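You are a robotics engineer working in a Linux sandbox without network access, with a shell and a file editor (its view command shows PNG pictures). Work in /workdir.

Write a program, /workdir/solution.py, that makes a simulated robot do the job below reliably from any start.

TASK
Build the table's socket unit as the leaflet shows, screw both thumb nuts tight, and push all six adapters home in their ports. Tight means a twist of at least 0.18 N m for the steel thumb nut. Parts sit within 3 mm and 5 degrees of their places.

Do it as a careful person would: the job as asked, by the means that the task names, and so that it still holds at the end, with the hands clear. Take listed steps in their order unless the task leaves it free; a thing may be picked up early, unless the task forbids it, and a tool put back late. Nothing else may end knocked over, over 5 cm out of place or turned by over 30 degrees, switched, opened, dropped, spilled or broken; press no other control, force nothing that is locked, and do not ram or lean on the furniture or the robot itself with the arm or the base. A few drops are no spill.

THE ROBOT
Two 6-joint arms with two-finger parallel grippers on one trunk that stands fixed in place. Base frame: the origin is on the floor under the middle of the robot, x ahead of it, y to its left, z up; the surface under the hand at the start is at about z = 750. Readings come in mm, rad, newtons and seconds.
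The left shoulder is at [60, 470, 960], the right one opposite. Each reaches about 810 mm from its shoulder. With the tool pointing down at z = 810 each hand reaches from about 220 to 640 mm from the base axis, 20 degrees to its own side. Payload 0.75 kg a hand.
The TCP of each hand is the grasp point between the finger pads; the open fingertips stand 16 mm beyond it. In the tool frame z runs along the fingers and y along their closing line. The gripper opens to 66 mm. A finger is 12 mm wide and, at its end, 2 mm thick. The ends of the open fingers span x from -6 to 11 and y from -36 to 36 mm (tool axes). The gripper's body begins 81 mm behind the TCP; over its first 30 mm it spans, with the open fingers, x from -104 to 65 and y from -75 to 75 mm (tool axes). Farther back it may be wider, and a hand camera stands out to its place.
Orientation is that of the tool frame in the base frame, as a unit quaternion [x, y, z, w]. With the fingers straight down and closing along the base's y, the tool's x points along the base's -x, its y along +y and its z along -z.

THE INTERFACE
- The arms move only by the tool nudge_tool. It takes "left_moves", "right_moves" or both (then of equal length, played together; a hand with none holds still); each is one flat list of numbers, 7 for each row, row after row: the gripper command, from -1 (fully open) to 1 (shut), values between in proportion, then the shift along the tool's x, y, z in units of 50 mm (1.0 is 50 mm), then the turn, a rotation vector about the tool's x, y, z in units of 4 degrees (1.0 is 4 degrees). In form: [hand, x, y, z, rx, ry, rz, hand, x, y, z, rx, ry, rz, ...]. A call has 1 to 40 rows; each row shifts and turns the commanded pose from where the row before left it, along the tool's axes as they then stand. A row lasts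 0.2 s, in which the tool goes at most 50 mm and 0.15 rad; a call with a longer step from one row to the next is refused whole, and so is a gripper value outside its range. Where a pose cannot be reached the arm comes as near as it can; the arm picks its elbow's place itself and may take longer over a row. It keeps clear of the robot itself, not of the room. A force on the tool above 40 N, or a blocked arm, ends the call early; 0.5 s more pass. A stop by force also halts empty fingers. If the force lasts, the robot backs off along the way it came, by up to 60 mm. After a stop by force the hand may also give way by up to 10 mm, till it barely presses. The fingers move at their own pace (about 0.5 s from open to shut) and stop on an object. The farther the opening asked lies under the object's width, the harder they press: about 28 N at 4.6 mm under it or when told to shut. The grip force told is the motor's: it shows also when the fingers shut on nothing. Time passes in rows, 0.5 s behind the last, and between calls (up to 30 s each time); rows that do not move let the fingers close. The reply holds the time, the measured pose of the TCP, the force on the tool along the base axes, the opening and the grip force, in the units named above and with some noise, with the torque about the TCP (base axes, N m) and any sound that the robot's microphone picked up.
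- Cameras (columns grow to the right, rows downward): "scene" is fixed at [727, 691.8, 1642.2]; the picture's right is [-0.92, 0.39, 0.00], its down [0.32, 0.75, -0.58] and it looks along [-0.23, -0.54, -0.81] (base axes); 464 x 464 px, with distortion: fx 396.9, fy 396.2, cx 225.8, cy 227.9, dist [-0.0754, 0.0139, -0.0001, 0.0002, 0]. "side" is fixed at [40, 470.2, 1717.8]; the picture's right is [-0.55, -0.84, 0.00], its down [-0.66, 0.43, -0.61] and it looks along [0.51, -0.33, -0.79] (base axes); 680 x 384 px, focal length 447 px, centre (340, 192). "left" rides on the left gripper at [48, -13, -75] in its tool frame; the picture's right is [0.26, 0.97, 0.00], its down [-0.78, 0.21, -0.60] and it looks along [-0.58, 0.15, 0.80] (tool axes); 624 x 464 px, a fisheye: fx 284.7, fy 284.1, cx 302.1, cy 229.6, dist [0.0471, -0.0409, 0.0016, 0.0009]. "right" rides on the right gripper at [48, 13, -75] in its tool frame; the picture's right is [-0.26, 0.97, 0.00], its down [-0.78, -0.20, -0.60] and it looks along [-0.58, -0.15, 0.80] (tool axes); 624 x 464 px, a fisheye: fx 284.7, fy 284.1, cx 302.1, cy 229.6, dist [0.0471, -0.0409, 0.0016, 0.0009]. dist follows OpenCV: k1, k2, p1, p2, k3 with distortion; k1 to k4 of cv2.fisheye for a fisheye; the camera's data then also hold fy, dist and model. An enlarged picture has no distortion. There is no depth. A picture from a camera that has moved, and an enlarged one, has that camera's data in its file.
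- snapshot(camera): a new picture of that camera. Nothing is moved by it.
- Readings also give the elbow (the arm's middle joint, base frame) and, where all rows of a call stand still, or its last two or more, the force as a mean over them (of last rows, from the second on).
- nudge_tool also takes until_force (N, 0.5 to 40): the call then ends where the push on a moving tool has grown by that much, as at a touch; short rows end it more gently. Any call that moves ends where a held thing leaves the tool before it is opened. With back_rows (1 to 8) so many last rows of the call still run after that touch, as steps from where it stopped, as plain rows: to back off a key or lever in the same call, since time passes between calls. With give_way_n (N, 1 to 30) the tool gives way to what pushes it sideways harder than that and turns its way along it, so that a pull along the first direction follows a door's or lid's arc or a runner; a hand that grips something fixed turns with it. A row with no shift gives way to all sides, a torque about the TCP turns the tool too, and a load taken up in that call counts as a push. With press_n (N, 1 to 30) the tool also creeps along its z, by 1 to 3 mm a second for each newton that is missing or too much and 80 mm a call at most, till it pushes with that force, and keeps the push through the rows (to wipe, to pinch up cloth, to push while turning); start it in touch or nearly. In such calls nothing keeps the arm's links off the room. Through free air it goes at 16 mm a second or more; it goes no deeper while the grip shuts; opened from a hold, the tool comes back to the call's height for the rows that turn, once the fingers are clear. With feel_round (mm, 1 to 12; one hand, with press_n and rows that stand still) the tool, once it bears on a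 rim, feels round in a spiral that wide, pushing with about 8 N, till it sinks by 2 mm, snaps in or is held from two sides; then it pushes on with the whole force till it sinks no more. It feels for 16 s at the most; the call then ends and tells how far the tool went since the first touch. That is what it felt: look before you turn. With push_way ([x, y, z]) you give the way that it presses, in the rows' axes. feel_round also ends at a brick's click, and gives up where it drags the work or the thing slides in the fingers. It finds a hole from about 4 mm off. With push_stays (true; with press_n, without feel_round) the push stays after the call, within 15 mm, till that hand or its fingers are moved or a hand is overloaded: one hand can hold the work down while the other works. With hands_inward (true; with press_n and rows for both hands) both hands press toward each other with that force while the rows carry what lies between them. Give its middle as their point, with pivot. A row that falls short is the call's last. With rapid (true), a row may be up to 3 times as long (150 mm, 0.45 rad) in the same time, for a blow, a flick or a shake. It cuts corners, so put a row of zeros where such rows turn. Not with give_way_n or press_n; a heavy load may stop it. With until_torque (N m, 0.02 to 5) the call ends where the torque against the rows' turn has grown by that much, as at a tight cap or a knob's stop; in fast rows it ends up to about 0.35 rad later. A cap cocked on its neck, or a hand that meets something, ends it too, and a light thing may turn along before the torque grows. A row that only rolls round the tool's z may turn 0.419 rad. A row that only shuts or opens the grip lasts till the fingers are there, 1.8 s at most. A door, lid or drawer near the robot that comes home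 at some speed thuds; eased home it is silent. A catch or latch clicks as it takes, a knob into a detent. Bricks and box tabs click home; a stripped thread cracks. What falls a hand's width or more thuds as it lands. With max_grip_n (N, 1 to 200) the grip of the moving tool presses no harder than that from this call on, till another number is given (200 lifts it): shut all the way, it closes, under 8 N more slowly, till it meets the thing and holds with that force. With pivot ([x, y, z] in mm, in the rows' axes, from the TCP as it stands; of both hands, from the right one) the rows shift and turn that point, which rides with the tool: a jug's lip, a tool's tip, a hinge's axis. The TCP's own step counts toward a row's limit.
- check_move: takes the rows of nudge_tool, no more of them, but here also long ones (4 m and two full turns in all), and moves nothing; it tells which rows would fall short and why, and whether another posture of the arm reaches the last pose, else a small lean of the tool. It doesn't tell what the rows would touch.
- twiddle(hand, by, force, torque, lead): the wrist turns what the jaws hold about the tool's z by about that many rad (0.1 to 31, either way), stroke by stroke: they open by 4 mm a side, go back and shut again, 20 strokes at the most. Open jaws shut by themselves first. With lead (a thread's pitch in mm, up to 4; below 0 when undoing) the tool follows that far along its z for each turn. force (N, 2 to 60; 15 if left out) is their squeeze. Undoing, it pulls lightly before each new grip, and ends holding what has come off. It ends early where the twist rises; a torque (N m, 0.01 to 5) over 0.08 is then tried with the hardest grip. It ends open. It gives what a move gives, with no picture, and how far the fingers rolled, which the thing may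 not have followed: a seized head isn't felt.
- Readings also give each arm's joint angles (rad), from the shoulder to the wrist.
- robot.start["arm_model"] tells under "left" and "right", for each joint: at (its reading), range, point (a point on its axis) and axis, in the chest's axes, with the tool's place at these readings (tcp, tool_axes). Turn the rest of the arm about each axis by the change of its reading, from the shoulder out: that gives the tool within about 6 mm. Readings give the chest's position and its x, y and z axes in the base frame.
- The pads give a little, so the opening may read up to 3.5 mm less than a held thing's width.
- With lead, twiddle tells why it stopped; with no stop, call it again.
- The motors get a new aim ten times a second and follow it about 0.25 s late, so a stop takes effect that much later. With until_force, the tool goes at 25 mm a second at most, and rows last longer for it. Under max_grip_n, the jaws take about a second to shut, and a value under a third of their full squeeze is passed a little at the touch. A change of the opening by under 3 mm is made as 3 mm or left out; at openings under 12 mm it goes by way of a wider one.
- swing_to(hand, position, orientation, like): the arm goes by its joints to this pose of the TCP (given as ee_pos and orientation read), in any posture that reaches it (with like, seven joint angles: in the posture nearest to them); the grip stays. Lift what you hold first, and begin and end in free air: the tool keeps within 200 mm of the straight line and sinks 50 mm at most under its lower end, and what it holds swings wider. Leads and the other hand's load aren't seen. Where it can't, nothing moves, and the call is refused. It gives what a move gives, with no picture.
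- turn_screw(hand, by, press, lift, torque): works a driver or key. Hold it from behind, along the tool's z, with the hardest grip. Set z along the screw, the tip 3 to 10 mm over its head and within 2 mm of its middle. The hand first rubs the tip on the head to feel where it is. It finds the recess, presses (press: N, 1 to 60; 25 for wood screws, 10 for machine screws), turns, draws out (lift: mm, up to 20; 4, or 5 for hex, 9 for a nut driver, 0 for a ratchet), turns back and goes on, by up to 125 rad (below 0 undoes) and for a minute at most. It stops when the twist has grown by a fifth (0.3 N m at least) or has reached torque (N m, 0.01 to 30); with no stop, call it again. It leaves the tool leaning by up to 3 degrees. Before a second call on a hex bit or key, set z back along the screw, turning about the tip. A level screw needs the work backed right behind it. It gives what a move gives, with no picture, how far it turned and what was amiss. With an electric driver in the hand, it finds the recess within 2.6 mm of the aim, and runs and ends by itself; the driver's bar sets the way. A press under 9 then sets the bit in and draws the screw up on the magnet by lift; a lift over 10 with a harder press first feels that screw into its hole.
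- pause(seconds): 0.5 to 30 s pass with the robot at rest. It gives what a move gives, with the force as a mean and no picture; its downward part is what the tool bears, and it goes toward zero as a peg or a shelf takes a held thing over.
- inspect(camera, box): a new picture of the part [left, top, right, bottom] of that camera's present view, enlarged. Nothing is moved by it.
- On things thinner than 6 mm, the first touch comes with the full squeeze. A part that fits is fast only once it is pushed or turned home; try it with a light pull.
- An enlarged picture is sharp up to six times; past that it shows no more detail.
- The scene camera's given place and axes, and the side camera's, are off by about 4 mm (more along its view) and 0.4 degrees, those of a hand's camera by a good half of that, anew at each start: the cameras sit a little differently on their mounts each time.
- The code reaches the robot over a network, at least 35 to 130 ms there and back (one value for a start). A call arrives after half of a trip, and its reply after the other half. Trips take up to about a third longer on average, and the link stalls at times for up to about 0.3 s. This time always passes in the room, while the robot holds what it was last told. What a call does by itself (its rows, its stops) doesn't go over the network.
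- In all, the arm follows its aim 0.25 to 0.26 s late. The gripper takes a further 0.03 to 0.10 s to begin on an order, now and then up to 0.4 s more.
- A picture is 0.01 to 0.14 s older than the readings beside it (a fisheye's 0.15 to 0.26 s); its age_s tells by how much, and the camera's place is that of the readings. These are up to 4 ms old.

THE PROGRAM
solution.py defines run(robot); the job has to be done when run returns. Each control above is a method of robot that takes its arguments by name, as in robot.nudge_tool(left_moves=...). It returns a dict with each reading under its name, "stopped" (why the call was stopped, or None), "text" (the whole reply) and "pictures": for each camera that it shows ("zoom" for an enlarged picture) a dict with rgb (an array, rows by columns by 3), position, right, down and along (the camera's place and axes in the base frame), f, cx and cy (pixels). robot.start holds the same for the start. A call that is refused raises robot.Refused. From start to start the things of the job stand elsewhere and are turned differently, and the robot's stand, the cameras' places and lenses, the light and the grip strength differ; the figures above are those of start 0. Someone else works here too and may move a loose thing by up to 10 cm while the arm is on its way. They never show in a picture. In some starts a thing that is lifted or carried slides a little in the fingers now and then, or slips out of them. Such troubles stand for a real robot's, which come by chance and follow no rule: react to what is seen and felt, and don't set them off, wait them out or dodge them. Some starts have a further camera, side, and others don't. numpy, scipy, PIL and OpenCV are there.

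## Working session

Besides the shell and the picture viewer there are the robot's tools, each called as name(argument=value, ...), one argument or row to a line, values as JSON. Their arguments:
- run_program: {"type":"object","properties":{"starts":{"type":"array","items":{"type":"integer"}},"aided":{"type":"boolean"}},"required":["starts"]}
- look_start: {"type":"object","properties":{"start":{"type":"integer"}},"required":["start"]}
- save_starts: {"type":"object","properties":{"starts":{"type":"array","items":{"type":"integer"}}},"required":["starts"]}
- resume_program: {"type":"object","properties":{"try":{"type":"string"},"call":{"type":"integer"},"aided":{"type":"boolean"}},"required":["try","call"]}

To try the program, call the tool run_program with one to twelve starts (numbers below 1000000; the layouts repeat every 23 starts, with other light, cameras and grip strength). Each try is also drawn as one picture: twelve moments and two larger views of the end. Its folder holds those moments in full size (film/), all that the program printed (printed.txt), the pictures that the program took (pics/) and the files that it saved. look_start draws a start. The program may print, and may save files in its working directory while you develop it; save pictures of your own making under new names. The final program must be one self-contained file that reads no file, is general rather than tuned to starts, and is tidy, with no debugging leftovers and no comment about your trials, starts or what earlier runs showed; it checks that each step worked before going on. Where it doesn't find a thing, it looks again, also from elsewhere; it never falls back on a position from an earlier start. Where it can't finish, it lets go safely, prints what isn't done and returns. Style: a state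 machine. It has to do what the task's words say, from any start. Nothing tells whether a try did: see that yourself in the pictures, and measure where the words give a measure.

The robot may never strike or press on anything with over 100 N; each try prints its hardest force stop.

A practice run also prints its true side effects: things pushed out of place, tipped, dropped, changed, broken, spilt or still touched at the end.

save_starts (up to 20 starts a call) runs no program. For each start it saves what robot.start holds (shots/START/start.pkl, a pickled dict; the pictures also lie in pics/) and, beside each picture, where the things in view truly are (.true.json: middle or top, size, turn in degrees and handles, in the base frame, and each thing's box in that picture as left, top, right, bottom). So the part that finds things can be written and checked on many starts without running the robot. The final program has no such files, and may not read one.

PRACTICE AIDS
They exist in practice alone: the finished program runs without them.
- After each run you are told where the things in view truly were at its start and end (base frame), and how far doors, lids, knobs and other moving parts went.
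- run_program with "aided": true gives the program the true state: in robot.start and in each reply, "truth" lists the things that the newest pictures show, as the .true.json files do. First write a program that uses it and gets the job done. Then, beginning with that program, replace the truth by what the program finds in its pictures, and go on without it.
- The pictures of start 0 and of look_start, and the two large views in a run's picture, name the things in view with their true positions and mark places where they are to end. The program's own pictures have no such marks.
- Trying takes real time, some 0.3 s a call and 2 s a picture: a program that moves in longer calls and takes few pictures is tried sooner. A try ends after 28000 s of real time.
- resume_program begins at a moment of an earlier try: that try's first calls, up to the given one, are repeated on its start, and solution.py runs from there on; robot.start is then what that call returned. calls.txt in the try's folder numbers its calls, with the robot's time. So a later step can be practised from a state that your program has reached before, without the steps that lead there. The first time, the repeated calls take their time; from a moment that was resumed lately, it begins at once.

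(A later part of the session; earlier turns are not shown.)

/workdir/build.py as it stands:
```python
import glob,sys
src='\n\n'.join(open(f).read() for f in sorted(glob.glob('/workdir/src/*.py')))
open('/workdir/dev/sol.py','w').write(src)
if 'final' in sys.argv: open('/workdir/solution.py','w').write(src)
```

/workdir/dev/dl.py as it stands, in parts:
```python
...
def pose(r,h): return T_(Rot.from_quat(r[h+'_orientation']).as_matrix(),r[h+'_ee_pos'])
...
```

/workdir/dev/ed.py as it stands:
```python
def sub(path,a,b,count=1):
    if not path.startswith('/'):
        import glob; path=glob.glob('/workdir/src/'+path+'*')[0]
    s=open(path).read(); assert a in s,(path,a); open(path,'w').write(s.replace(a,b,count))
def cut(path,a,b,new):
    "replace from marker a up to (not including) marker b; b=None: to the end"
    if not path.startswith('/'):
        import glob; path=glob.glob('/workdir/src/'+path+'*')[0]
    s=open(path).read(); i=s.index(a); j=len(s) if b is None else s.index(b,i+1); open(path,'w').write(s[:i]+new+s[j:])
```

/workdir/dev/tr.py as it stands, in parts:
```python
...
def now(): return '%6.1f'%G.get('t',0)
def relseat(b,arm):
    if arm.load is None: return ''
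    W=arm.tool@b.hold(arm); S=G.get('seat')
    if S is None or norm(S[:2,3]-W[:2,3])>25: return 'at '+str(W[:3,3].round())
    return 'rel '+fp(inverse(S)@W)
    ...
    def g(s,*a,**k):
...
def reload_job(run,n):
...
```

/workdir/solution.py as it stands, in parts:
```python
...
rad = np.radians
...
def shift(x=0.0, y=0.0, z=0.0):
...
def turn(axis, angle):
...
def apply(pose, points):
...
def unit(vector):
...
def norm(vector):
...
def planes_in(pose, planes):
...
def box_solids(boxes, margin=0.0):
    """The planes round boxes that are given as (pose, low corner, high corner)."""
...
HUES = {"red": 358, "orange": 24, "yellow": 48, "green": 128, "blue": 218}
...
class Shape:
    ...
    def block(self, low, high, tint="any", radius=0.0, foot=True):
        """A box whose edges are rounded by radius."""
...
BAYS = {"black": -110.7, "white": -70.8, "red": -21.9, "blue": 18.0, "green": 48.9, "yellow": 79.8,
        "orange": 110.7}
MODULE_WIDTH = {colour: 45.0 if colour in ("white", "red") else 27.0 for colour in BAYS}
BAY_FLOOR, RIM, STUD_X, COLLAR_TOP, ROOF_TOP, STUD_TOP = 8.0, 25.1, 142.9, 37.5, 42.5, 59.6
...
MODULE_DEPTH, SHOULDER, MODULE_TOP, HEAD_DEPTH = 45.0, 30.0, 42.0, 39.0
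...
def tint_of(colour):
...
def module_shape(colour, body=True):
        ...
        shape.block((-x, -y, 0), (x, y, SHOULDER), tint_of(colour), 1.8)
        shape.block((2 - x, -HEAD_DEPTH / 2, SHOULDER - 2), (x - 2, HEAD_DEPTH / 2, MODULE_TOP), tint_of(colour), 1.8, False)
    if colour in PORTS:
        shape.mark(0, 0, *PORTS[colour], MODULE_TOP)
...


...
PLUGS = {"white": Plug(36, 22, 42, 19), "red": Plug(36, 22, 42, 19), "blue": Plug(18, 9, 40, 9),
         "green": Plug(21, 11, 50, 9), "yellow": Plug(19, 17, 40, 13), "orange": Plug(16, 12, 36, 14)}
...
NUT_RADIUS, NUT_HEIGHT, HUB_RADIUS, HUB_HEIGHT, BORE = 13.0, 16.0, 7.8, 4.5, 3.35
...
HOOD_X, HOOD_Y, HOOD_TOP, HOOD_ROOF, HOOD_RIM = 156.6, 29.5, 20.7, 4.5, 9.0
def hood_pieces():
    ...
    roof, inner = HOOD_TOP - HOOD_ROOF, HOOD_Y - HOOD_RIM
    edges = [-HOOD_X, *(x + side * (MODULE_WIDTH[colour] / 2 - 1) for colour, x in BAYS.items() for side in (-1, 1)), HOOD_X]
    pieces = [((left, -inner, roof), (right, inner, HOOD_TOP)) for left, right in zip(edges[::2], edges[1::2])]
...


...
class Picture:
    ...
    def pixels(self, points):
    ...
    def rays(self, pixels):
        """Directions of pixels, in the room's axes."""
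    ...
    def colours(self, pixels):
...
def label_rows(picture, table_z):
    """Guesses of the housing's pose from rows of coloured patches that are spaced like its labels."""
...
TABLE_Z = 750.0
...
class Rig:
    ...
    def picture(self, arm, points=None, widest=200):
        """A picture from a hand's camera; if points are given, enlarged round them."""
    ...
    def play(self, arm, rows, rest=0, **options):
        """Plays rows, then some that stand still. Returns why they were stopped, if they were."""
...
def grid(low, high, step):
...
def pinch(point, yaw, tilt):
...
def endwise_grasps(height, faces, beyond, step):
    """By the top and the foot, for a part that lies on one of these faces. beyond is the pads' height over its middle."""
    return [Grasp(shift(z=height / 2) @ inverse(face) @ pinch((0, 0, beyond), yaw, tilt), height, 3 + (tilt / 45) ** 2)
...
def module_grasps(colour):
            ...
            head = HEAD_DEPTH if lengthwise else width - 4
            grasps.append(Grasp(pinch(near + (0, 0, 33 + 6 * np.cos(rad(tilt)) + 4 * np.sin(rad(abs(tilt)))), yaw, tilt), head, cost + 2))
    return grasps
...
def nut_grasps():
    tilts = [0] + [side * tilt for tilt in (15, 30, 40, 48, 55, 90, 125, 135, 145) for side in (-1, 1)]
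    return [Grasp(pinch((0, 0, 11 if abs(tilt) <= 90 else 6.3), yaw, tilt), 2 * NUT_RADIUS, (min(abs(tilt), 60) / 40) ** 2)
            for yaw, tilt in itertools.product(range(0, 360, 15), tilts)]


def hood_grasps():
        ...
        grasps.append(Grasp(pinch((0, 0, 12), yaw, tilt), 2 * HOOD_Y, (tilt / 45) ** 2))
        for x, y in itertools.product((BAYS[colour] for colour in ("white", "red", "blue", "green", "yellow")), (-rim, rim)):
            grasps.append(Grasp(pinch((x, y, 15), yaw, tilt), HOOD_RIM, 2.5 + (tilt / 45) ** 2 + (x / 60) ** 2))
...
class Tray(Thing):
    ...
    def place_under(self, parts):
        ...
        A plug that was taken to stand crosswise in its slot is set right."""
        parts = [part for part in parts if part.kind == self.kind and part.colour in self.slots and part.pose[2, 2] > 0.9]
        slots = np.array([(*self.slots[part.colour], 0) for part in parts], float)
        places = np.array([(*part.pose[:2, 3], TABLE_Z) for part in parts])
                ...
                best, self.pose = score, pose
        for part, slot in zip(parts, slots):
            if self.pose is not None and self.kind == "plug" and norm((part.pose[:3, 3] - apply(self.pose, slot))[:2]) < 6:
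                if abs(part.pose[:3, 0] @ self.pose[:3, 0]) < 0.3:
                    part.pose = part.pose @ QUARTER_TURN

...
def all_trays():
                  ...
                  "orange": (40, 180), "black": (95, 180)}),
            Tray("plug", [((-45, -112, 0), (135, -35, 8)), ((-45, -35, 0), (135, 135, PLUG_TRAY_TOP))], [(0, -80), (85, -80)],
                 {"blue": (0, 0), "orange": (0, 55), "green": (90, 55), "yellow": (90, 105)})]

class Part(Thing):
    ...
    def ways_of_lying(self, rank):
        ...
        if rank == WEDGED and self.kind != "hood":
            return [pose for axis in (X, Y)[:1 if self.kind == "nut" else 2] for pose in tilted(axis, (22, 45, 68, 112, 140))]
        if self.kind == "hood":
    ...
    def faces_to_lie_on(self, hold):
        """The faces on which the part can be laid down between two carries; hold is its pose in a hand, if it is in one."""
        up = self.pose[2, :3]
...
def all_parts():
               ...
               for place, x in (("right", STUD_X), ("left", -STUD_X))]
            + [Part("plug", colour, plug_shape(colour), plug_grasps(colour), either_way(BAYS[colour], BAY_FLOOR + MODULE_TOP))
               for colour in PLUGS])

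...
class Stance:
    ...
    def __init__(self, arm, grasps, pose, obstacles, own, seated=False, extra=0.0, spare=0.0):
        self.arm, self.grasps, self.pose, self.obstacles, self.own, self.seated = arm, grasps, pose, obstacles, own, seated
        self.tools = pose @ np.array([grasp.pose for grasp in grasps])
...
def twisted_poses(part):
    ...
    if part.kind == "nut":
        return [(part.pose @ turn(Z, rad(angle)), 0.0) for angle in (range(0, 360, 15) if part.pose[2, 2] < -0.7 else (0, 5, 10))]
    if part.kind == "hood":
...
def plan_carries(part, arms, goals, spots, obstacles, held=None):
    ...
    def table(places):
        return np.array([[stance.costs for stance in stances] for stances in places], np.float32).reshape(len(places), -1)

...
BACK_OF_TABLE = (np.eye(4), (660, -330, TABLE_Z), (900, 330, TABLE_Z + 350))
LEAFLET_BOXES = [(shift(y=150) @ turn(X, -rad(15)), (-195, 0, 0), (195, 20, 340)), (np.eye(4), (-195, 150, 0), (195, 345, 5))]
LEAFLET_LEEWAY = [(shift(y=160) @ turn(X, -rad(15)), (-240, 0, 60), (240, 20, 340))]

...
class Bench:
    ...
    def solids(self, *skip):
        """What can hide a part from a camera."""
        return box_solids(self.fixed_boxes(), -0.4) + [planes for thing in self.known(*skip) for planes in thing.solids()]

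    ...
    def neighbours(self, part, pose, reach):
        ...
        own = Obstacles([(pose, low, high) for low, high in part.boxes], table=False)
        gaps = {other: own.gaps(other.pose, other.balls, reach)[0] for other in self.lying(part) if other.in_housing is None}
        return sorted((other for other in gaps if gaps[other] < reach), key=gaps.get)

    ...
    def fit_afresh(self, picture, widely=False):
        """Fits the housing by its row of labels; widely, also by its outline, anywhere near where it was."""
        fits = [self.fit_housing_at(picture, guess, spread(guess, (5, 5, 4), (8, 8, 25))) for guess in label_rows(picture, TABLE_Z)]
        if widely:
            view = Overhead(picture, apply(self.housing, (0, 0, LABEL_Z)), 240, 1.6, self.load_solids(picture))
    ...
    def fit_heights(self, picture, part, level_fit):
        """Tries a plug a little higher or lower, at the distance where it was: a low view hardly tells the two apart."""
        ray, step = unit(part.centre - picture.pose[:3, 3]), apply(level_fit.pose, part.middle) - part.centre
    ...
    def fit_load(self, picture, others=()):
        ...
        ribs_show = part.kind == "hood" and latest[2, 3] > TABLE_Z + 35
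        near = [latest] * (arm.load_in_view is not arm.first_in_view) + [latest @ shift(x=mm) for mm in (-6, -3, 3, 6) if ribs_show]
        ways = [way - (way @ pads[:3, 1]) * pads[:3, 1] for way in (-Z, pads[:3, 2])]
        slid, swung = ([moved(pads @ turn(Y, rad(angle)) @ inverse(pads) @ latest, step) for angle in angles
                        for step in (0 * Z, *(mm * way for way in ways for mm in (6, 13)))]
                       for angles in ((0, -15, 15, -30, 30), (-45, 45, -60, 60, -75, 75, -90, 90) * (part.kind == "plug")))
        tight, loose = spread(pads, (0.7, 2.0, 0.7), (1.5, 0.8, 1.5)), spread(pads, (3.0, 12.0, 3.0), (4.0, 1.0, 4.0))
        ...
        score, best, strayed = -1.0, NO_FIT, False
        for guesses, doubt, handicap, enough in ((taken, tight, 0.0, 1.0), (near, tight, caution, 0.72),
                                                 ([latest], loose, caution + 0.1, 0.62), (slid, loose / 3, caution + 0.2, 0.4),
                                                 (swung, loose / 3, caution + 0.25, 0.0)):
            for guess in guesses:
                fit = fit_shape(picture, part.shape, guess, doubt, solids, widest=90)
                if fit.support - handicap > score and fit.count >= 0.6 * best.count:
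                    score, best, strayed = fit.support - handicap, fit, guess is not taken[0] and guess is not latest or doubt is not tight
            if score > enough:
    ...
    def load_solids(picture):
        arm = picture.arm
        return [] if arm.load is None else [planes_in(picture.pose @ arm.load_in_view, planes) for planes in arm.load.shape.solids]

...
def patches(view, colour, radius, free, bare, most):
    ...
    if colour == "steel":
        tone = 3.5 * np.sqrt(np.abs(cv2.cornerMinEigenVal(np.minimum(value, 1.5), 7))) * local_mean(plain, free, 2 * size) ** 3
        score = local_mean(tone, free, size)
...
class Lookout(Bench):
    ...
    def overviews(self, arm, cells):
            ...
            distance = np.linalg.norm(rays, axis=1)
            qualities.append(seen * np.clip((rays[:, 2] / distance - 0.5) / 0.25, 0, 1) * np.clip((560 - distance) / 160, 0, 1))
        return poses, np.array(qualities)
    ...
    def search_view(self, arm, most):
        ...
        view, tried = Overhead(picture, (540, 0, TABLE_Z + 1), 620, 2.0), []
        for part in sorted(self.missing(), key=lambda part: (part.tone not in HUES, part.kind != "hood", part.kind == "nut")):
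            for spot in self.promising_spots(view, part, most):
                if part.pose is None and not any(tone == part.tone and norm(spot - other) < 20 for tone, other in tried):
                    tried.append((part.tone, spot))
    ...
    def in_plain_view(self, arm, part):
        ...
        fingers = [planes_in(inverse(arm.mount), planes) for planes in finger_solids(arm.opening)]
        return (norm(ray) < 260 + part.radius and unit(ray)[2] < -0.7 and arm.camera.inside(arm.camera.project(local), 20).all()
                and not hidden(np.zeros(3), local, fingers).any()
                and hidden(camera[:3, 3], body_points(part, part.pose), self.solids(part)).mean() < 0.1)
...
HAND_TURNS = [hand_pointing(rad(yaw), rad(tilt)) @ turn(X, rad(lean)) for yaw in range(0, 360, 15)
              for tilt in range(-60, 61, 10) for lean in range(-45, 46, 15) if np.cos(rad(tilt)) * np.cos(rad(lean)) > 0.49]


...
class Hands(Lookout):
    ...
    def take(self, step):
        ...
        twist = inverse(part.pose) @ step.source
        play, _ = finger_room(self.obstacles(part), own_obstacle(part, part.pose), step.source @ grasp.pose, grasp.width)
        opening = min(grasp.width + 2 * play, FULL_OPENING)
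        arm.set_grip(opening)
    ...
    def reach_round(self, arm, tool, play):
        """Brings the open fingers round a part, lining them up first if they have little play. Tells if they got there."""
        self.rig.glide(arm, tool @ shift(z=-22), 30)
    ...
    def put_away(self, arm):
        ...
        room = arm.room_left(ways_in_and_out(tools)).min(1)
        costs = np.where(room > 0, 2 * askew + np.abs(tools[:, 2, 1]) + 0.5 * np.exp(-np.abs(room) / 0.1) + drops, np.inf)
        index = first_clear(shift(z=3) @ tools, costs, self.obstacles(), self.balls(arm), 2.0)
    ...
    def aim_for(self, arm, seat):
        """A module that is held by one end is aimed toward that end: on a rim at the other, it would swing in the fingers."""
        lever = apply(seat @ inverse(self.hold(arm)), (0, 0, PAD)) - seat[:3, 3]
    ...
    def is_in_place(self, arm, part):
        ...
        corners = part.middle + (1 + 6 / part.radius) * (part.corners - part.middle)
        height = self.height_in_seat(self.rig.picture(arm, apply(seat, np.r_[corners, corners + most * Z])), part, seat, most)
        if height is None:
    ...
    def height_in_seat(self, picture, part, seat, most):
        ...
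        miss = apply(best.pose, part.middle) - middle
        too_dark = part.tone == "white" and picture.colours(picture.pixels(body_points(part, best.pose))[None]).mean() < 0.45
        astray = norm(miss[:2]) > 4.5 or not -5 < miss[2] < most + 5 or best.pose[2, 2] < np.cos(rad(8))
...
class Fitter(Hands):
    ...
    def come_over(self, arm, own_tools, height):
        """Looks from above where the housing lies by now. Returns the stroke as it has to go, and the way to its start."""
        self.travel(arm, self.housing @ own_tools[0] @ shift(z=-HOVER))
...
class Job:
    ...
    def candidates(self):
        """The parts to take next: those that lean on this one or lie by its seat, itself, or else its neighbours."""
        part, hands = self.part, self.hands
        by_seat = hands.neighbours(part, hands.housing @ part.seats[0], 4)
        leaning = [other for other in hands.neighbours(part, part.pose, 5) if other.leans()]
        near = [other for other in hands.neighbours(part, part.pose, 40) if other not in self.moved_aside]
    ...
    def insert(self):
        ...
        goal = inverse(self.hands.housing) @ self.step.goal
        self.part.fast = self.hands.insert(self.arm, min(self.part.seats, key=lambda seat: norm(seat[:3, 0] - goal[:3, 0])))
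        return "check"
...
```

```bash
cd /workdir && cp -r src /tmp/src_2105 && cd dev && python3 - <<'E'
from ed import *
S=[('20','''        shape.block((2 - x, -HEAD_DEPTH / 2, SHOULDER - 2), (x - 2, HEAD_DEPTH / 2, MODULE_TOP), tint_of(colour), 1.8, False)''','''        shape.block((2 - x, -HEAD_DEPTH / 2, SHOULDER - 2), (x - 2, HEAD_DEPTH / 2, MODULE_TOP),
                    tint_of(colour), 1.8, foot=False)'''),
('20','''    edges = [-HOOD_X, *(x + side * (MODULE_WIDTH[colour] / 2 - 1) for colour, x in BAYS.items() for side in (-1, 1)), HOOD_X]''','''    windows = [x + side * (MODULE_WIDTH[colour] / 2 - 1) for colour, x in BAYS.items() for side in (-1, 1)]
    edges = [-HOOD_X, *windows, HOOD_X]'''),
('55','''    """By the top and the foot, for a part that lies on one of these faces. beyond is the pads' height over its middle."""''','''    """By the top and the foot of a part that lies on one of these faces, with the pads so far beyond its middle."""'''),
('55','''            grasps.append(Grasp(pinch(near + (0, 0, 33 + 6 * np.cos(rad(tilt)) + 4 * np.sin(rad(abs(tilt)))), yaw, tilt), head, cost + 2))''','''            height = 33 + 6 * np.cos(rad(tilt)) + 4 * np.sin(rad(abs(tilt)))
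            grasps.append(Grasp(pinch(near + (0, 0, height), yaw, tilt), head, cost + 2))'''),
('55','''    return [Grasp(pinch((0, 0, 11 if abs(tilt) <= 90 else 6.3), yaw, tilt), 2 * NUT_RADIUS, (min(abs(tilt), 60) / 40) ** 2)
''','''    return [Grasp(pinch((0, 0, 11 if abs(tilt) <= 90 else 6.3), yaw, tilt), 2 * NUT_RADIUS,
                  (min(abs(tilt), 60) / 40) ** 2)
'''),
('55','''        for x, y in itertools.product((BAYS[colour] for colour in ("white", "red", "blue", "green", "yellow")), (-rim, rim)):''','''        for x, y in itertools.product(list(BAYS.values())[1:-1], (-rim, rim)):'''),
('55','''        parts = [part for part in parts if part.kind == self.kind and part.colour in self.slots and part.pose[2, 2] > 0.9]''','''        parts = [part for part in parts
                 if part.kind == self.kind and part.colour in self.slots and part.pose[2, 2] > 0.9]'''),
('55','''        for part, slot in zip(parts, slots):
            if self.pose is not None and self.kind == "plug" and norm((part.pose[:3, 3] - apply(self.pose, slot))[:2]) < 6:
                if abs(part.pose[:3, 0] @ self.pose[:3, 0]) < 0.3:
''','''        if self.pose is not None and self.kind == "plug":
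            for part, slot in zip(parts, apply(self.pose, slots)):
                if norm(part.pose[:2, 3] - slot[:2]) < 6 and abs(part.pose[:3, 0] @ self.pose[:3, 0]) < 0.3:
'''),
('55','''(135, 135, PLUG_TRAY_TOP))], [(0, -80), (85, -80)],
                 {''','''(135, 135, PLUG_TRAY_TOP))],
                 [(0, -80), (85, -80)], {'''),
('55','''            return [pose for axis in (X, Y)[:1 if self.kind == "nut" else 2] for pose in tilted(axis, (22, 45, 68, 112, 140))]''','''            axes = (X,) if self.kind == "nut" else (X, Y)
            return [pose for axis in axes for pose in tilted(axis, (22, 45, 68, 112, 140))]'''),
('55','''        """The faces on which the part can be laid down between two carries; hold is its pose in a hand, if it is in one."""''','''        """The faces on which the part can be laid down between two carries; hold is its pose in a hand, or None."""'''),
('55','''plug_grasps(colour), either_way(BAYS[colour], BAY_FLOOR + MODULE_TOP))
               for colour in PLUGS])''','''plug_grasps(colour),
                    either_way(BAYS[colour], BAY_FLOOR + MODULE_TOP)) for colour in PLUGS])'''),
('60','''        self.arm, self.grasps, self.pose, self.obstacles, self.own, self.seated = arm, grasps, pose, obstacles, own, seated''','''        self.arm, self.grasps, self.pose = arm, grasps, pose
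        self.obstacles, self.own, self.seated = obstacles, own, seated'''),
('60','''        return [(part.pose @ turn(Z, rad(angle)), 0.0) for angle in (range(0, 360, 15) if part.pose[2, 2] < -0.7 else (0, 5, 10))]''','''        angles = range(0, 360, 15) if part.pose[2, 2] < -0.7 else (0, 5, 10)
        return [(part.pose @ turn(Z, rad(angle)), 0.0) for angle in angles]'''),
('60','''        return np.array([[stance.costs for stance in stances] for stances in places], np.float32).reshape(len(places), -1)''','''        return np.array([np.concatenate([stance.costs for stance in stances]) for stances in places], np.float32)'''),
('70','''(195, 20, 340)), (np.eye(4), (-195, 150, 0), (195, 345, 5))]''','''(195, 20, 340)),
                 (np.eye(4), (-195, 150, 0), (195, 345, 5))]'''),
('70','''        return box_solids(self.fixed_boxes(), -0.4) + [planes for thing in self.known(*skip) for planes in thing.solids()]''','''        things = [planes for thing in self.known(*skip) for planes in thing.solids()]
        return box_solids(self.fixed_boxes(), -0.4) + things'''),
('70','''reach)[0] for other in self.lying(part) if other.in_housing is None}''','''reach)[0]
                for other in self.lying(part) if other.in_housing is None}'''),
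('70','''(8, 8, 25))) for guess in label_rows(picture, TABLE_Z)]''','''(8, 8, 25)))
                for guess in label_rows(picture, TABLE_Z)]'''),
('70','''        """Tries a plug a little higher or lower, at the distance where it was: a low view hardly tells the two apart."""''','''        """Tries a plug a little higher or lower, as far off as it was: a low view hardly tells the two apart."""'''),
('70','''arm.first_in_view) + [latest @ shift(x=mm) for mm in (-6, -3, 3, 6) if ribs_show]''','''arm.first_in_view)
        near += [latest @ shift(x=mm) for mm in (-6, -3, 3, 6) if ribs_show]'''),
('70','''        slid, swung = ([moved''','''        wide_swings = (-45, 45, -60, 60, -75, 75, -90, 90) if part.kind == "plug" else ()
        slid, swung = ([moved'''),
('70','''(-45, 45, -60, 60, -75, 75, -90, 90) * (part.kind == "plug")))''','''wide_swings))'''),
('70','''        for guesses, doubt, handicap, enough in ((taken, tight, 0.0, 1.0), (near, tight, caution, 0.72),
                                                 ([latest], loose, caution + 0.1, 0.62), (slid, loose / 3, caution + 0.2, 0.4),
                                                 (swung, loose / 3, caution + 0.25, 0.0)):
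''','''        stages = ((taken, tight, 0.0, 1.0), (near, tight, caution, 0.72), ([latest], loose, caution + 0.1, 0.62),
                  (slid, loose / 3, caution + 0.2, 0.4), (swung, loose / 3, caution + 0.25, 0.0))
        for guesses, doubt, handicap, enough in stages:
'''),
('70','''                    score, best, strayed = fit.support - handicap, fit, guess is not taken[0] and guess is not latest or doubt is not tight''','''                    score, best = fit.support - handicap, fit
                    strayed = (guess is not taken[0] and guess is not latest) or doubt is not tight'''),
('70','''        return [] if arm.load is None else [planes_in(picture.pose @ arm.load_in_view, planes) for planes in arm.load.shape.solids]''','''        if arm.load is None:
            return []
        return [planes_in(picture.pose @ arm.load_in_view, planes) for planes in arm.load.shape.solids]'''),
('75','''        tone = 3.5 * np.sqrt(np.abs(cv2.cornerMinEigenVal(np.minimum(value, 1.5), 7))) * local_mean(plain, free, 2 * size) ** 3''','''        knurl = np.sqrt(np.abs(cv2.cornerMinEigenVal(np.minimum(value, 1.5), 7)))
        tone = 3.5 * knurl * local_mean(plain, free, 2 * size) ** 3'''),
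('75','''            qualities.append(seen * np.clip((rays[:, 2] / distance - 0.5) / 0.25, 0, 1) * np.clip((560 - distance) / 160, 0, 1))''','''            steep = np.clip((rays[:, 2] / distance - 0.5) / 0.25, 0, 1)
            qualities.append(seen * steep * np.clip((560 - distance) / 160, 0, 1))'''),
('75','''        for part in sorted(self.missing(), key=lambda part: (part.tone not in HUES, part.kind != "hood", part.kind == "nut")):''','''        for part in sorted(self.missing(),
                           key=lambda part: (part.tone not in HUES, part.kind != "hood", part.kind == "nut")):'''),
('75','''not any(tone == part.tone and norm(spot - other) < 20 for tone, other in tried):''','''not any(tone == part.tone and norm(spot - old) < 20 for tone, old in tried):'''),
('75','''unit(ray)[2] < -0.7 and arm.camera.inside''','''unit(ray)[2] < -0.7
                and arm.camera.inside'''),
('80','''for lean in range(-45, 46, 15) if np.cos''','''for lean in range(-45, 46, 15)
              if np.cos'''),
('80','''        play, _ = finger_room(self.obstacles(part), own_obstacle(part, part.pose), step.source @ grasp.pose, grasp.width)''','''        play, _ = finger_room(self.obstacles(part), own_obstacle(part, part.pose),
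                              step.source @ grasp.pose, grasp.width)'''),
('80','''        """Brings the open fingers round a part, lining them up first if they have little play. Tells if they got there."""''','''        """Brings the open fingers round a part, lined up first if they have little play. Tells if they got there."""'''),
('80','''        costs = np.where(room > 0, 2 * askew + np.abs(tools[:, 2, 1]) + 0.5 * np.exp(-np.abs(room) / 0.1) + drops, np.inf)''','''        costs = 2 * askew + np.abs(tools[:, 2, 1]) + 0.5 * np.exp(-np.abs(room) / 0.1) + drops
        costs[room <= 0] = np.inf'''),
('80','''        """A module that is held by one end is aimed toward that end: on a rim at the other, it would swing in the fingers."""''','''        """A module held by one end is aimed toward that end: on a rim at the other, it would swing in the fingers."""'''),
('80','''        height = self.height_in_seat(self.rig.picture(arm, apply(seat, np.r_[corners, corners + most * Z])), part, seat, most)''','''        picture = self.rig.picture(arm, apply(seat, np.r_[corners, corners + most * Z]))
        height = self.height_in_seat(picture, part, seat, most)'''),
('80','''        too_dark = part.tone == "white" and picture.colours(picture.pixels(body_points(part, best.pose))[None]).mean() < 0.45''','''        brightness = picture.colours(picture.pixels(body_points(part, best.pose))[None]).mean()
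        too_dark = part.tone == "white" and brightness < 0.45'''),
('85','''        """Looks from above where the housing lies by now. Returns the stroke as it has to go, and the way to its start."""''','''        """Looks where the housing lies by now. Returns the stroke as it has to go, and the way to its start."""'''),
('90','''        self.part.fast = self.hands.insert(self.arm, min(self.part.seats, key=lambda seat: norm(seat[:3, 0] - goal[:3, 0])))''','''        seat = min(self.part.seats, key=lambda seat: norm(seat[:3, 0] - goal[:3, 0]))
        self.part.fast = self.hands.insert(self.arm, seat)'''),
('90','''        part, hands = self.part, self.hands
        at_hand = self.arm is not None and (hands.in_reach_of_view(self.arm, part) or hands.in_plain_view(self.arm, part))
        if not (at_hand and hands.is_in_place(self.arm, part)):''','''        part, hands, arm = self.part, self.hands, self.arm
        at_hand = arm is not None and (hands.in_reach_of_view(arm, part) or hands.in_plain_view(arm, part))
        if not (at_hand and hands.is_in_place(arm, part)):'''),
]
for f,a,b in S: sub(f,a,b)
E
cd .. && awk 'length>120 {print FILENAME":"FNR":"length": "$0}' src/*.py; python3 build.py final && cd dev && python3 - <<'E'
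import importlib.util,numpy as np,sys
def load(p,n):
    s=importlib.util.spec_from_file_location(n,p); m=importlib.util.module_from_spec(s); s.loader.exec_module(m); return m
A,B=load('/tmp/solution_final_2110.py','a'),load('/workdir/solution.py','b')
for p,q in zip(A.all_parts(),B.all_parts()):
    assert len(p.grasps)==len(q.grasps) and all(np.allclose(g.pose,h.pose) and g[1:]==h[1:] for g,h in zip(p.grasps,q.grasps))
    assert np.allclose(p.shape.points,q.shape.points) and np.allclose(p.seats,q.seats) and np.allclose(np.array(p.pieces,float),np.array(q.pieces,float))
    for r in range(4): assert np.allclose(p.ways_of_lying(r),q.ways_of_lying(r))
for s,t in zip(A.all_trays(),B.all_trays()): assert s.slots==t.slots and np.allclose(s.corners,t.corners)
print('same data')
from tr import *
from p1 import desc
import glob,os
for run in ('043_start142','043_start150'):
    ck=int(os.path.basename(sorted(glob.glob(f'/workdir/runs/{run}/ck/*.pkl'))[0])[:4]); job=reload_job(run,ck); b=job.hands
    for t in b.trays: old=t.pose; t.place_under(b.lying()); print(np.allclose(old,t.pose))
    job.part=b.parts[1]; print([s.arm.name for s in job.carries(job.part,None)]); print(len(b.overviews(b.arms[0],grid(*WORK_AREA,58))[0]), len(b.solids()), b.neighbours(b.parts[0],b.parts[0].pose,40))
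E
diff <(cat /tmp/src_2105/*.py) <(cat ../src/*.py) | grep -c '^>'
```

```text
same data
True
True
['left', 'right']
972 42 []
True
True
['left']
978 42 []
75
```

```bash
cd /workdir && cmp solution.py dev/sol.py && cp solution.py /tmp/solution_final_2115.py
```

```text
(no output)
```

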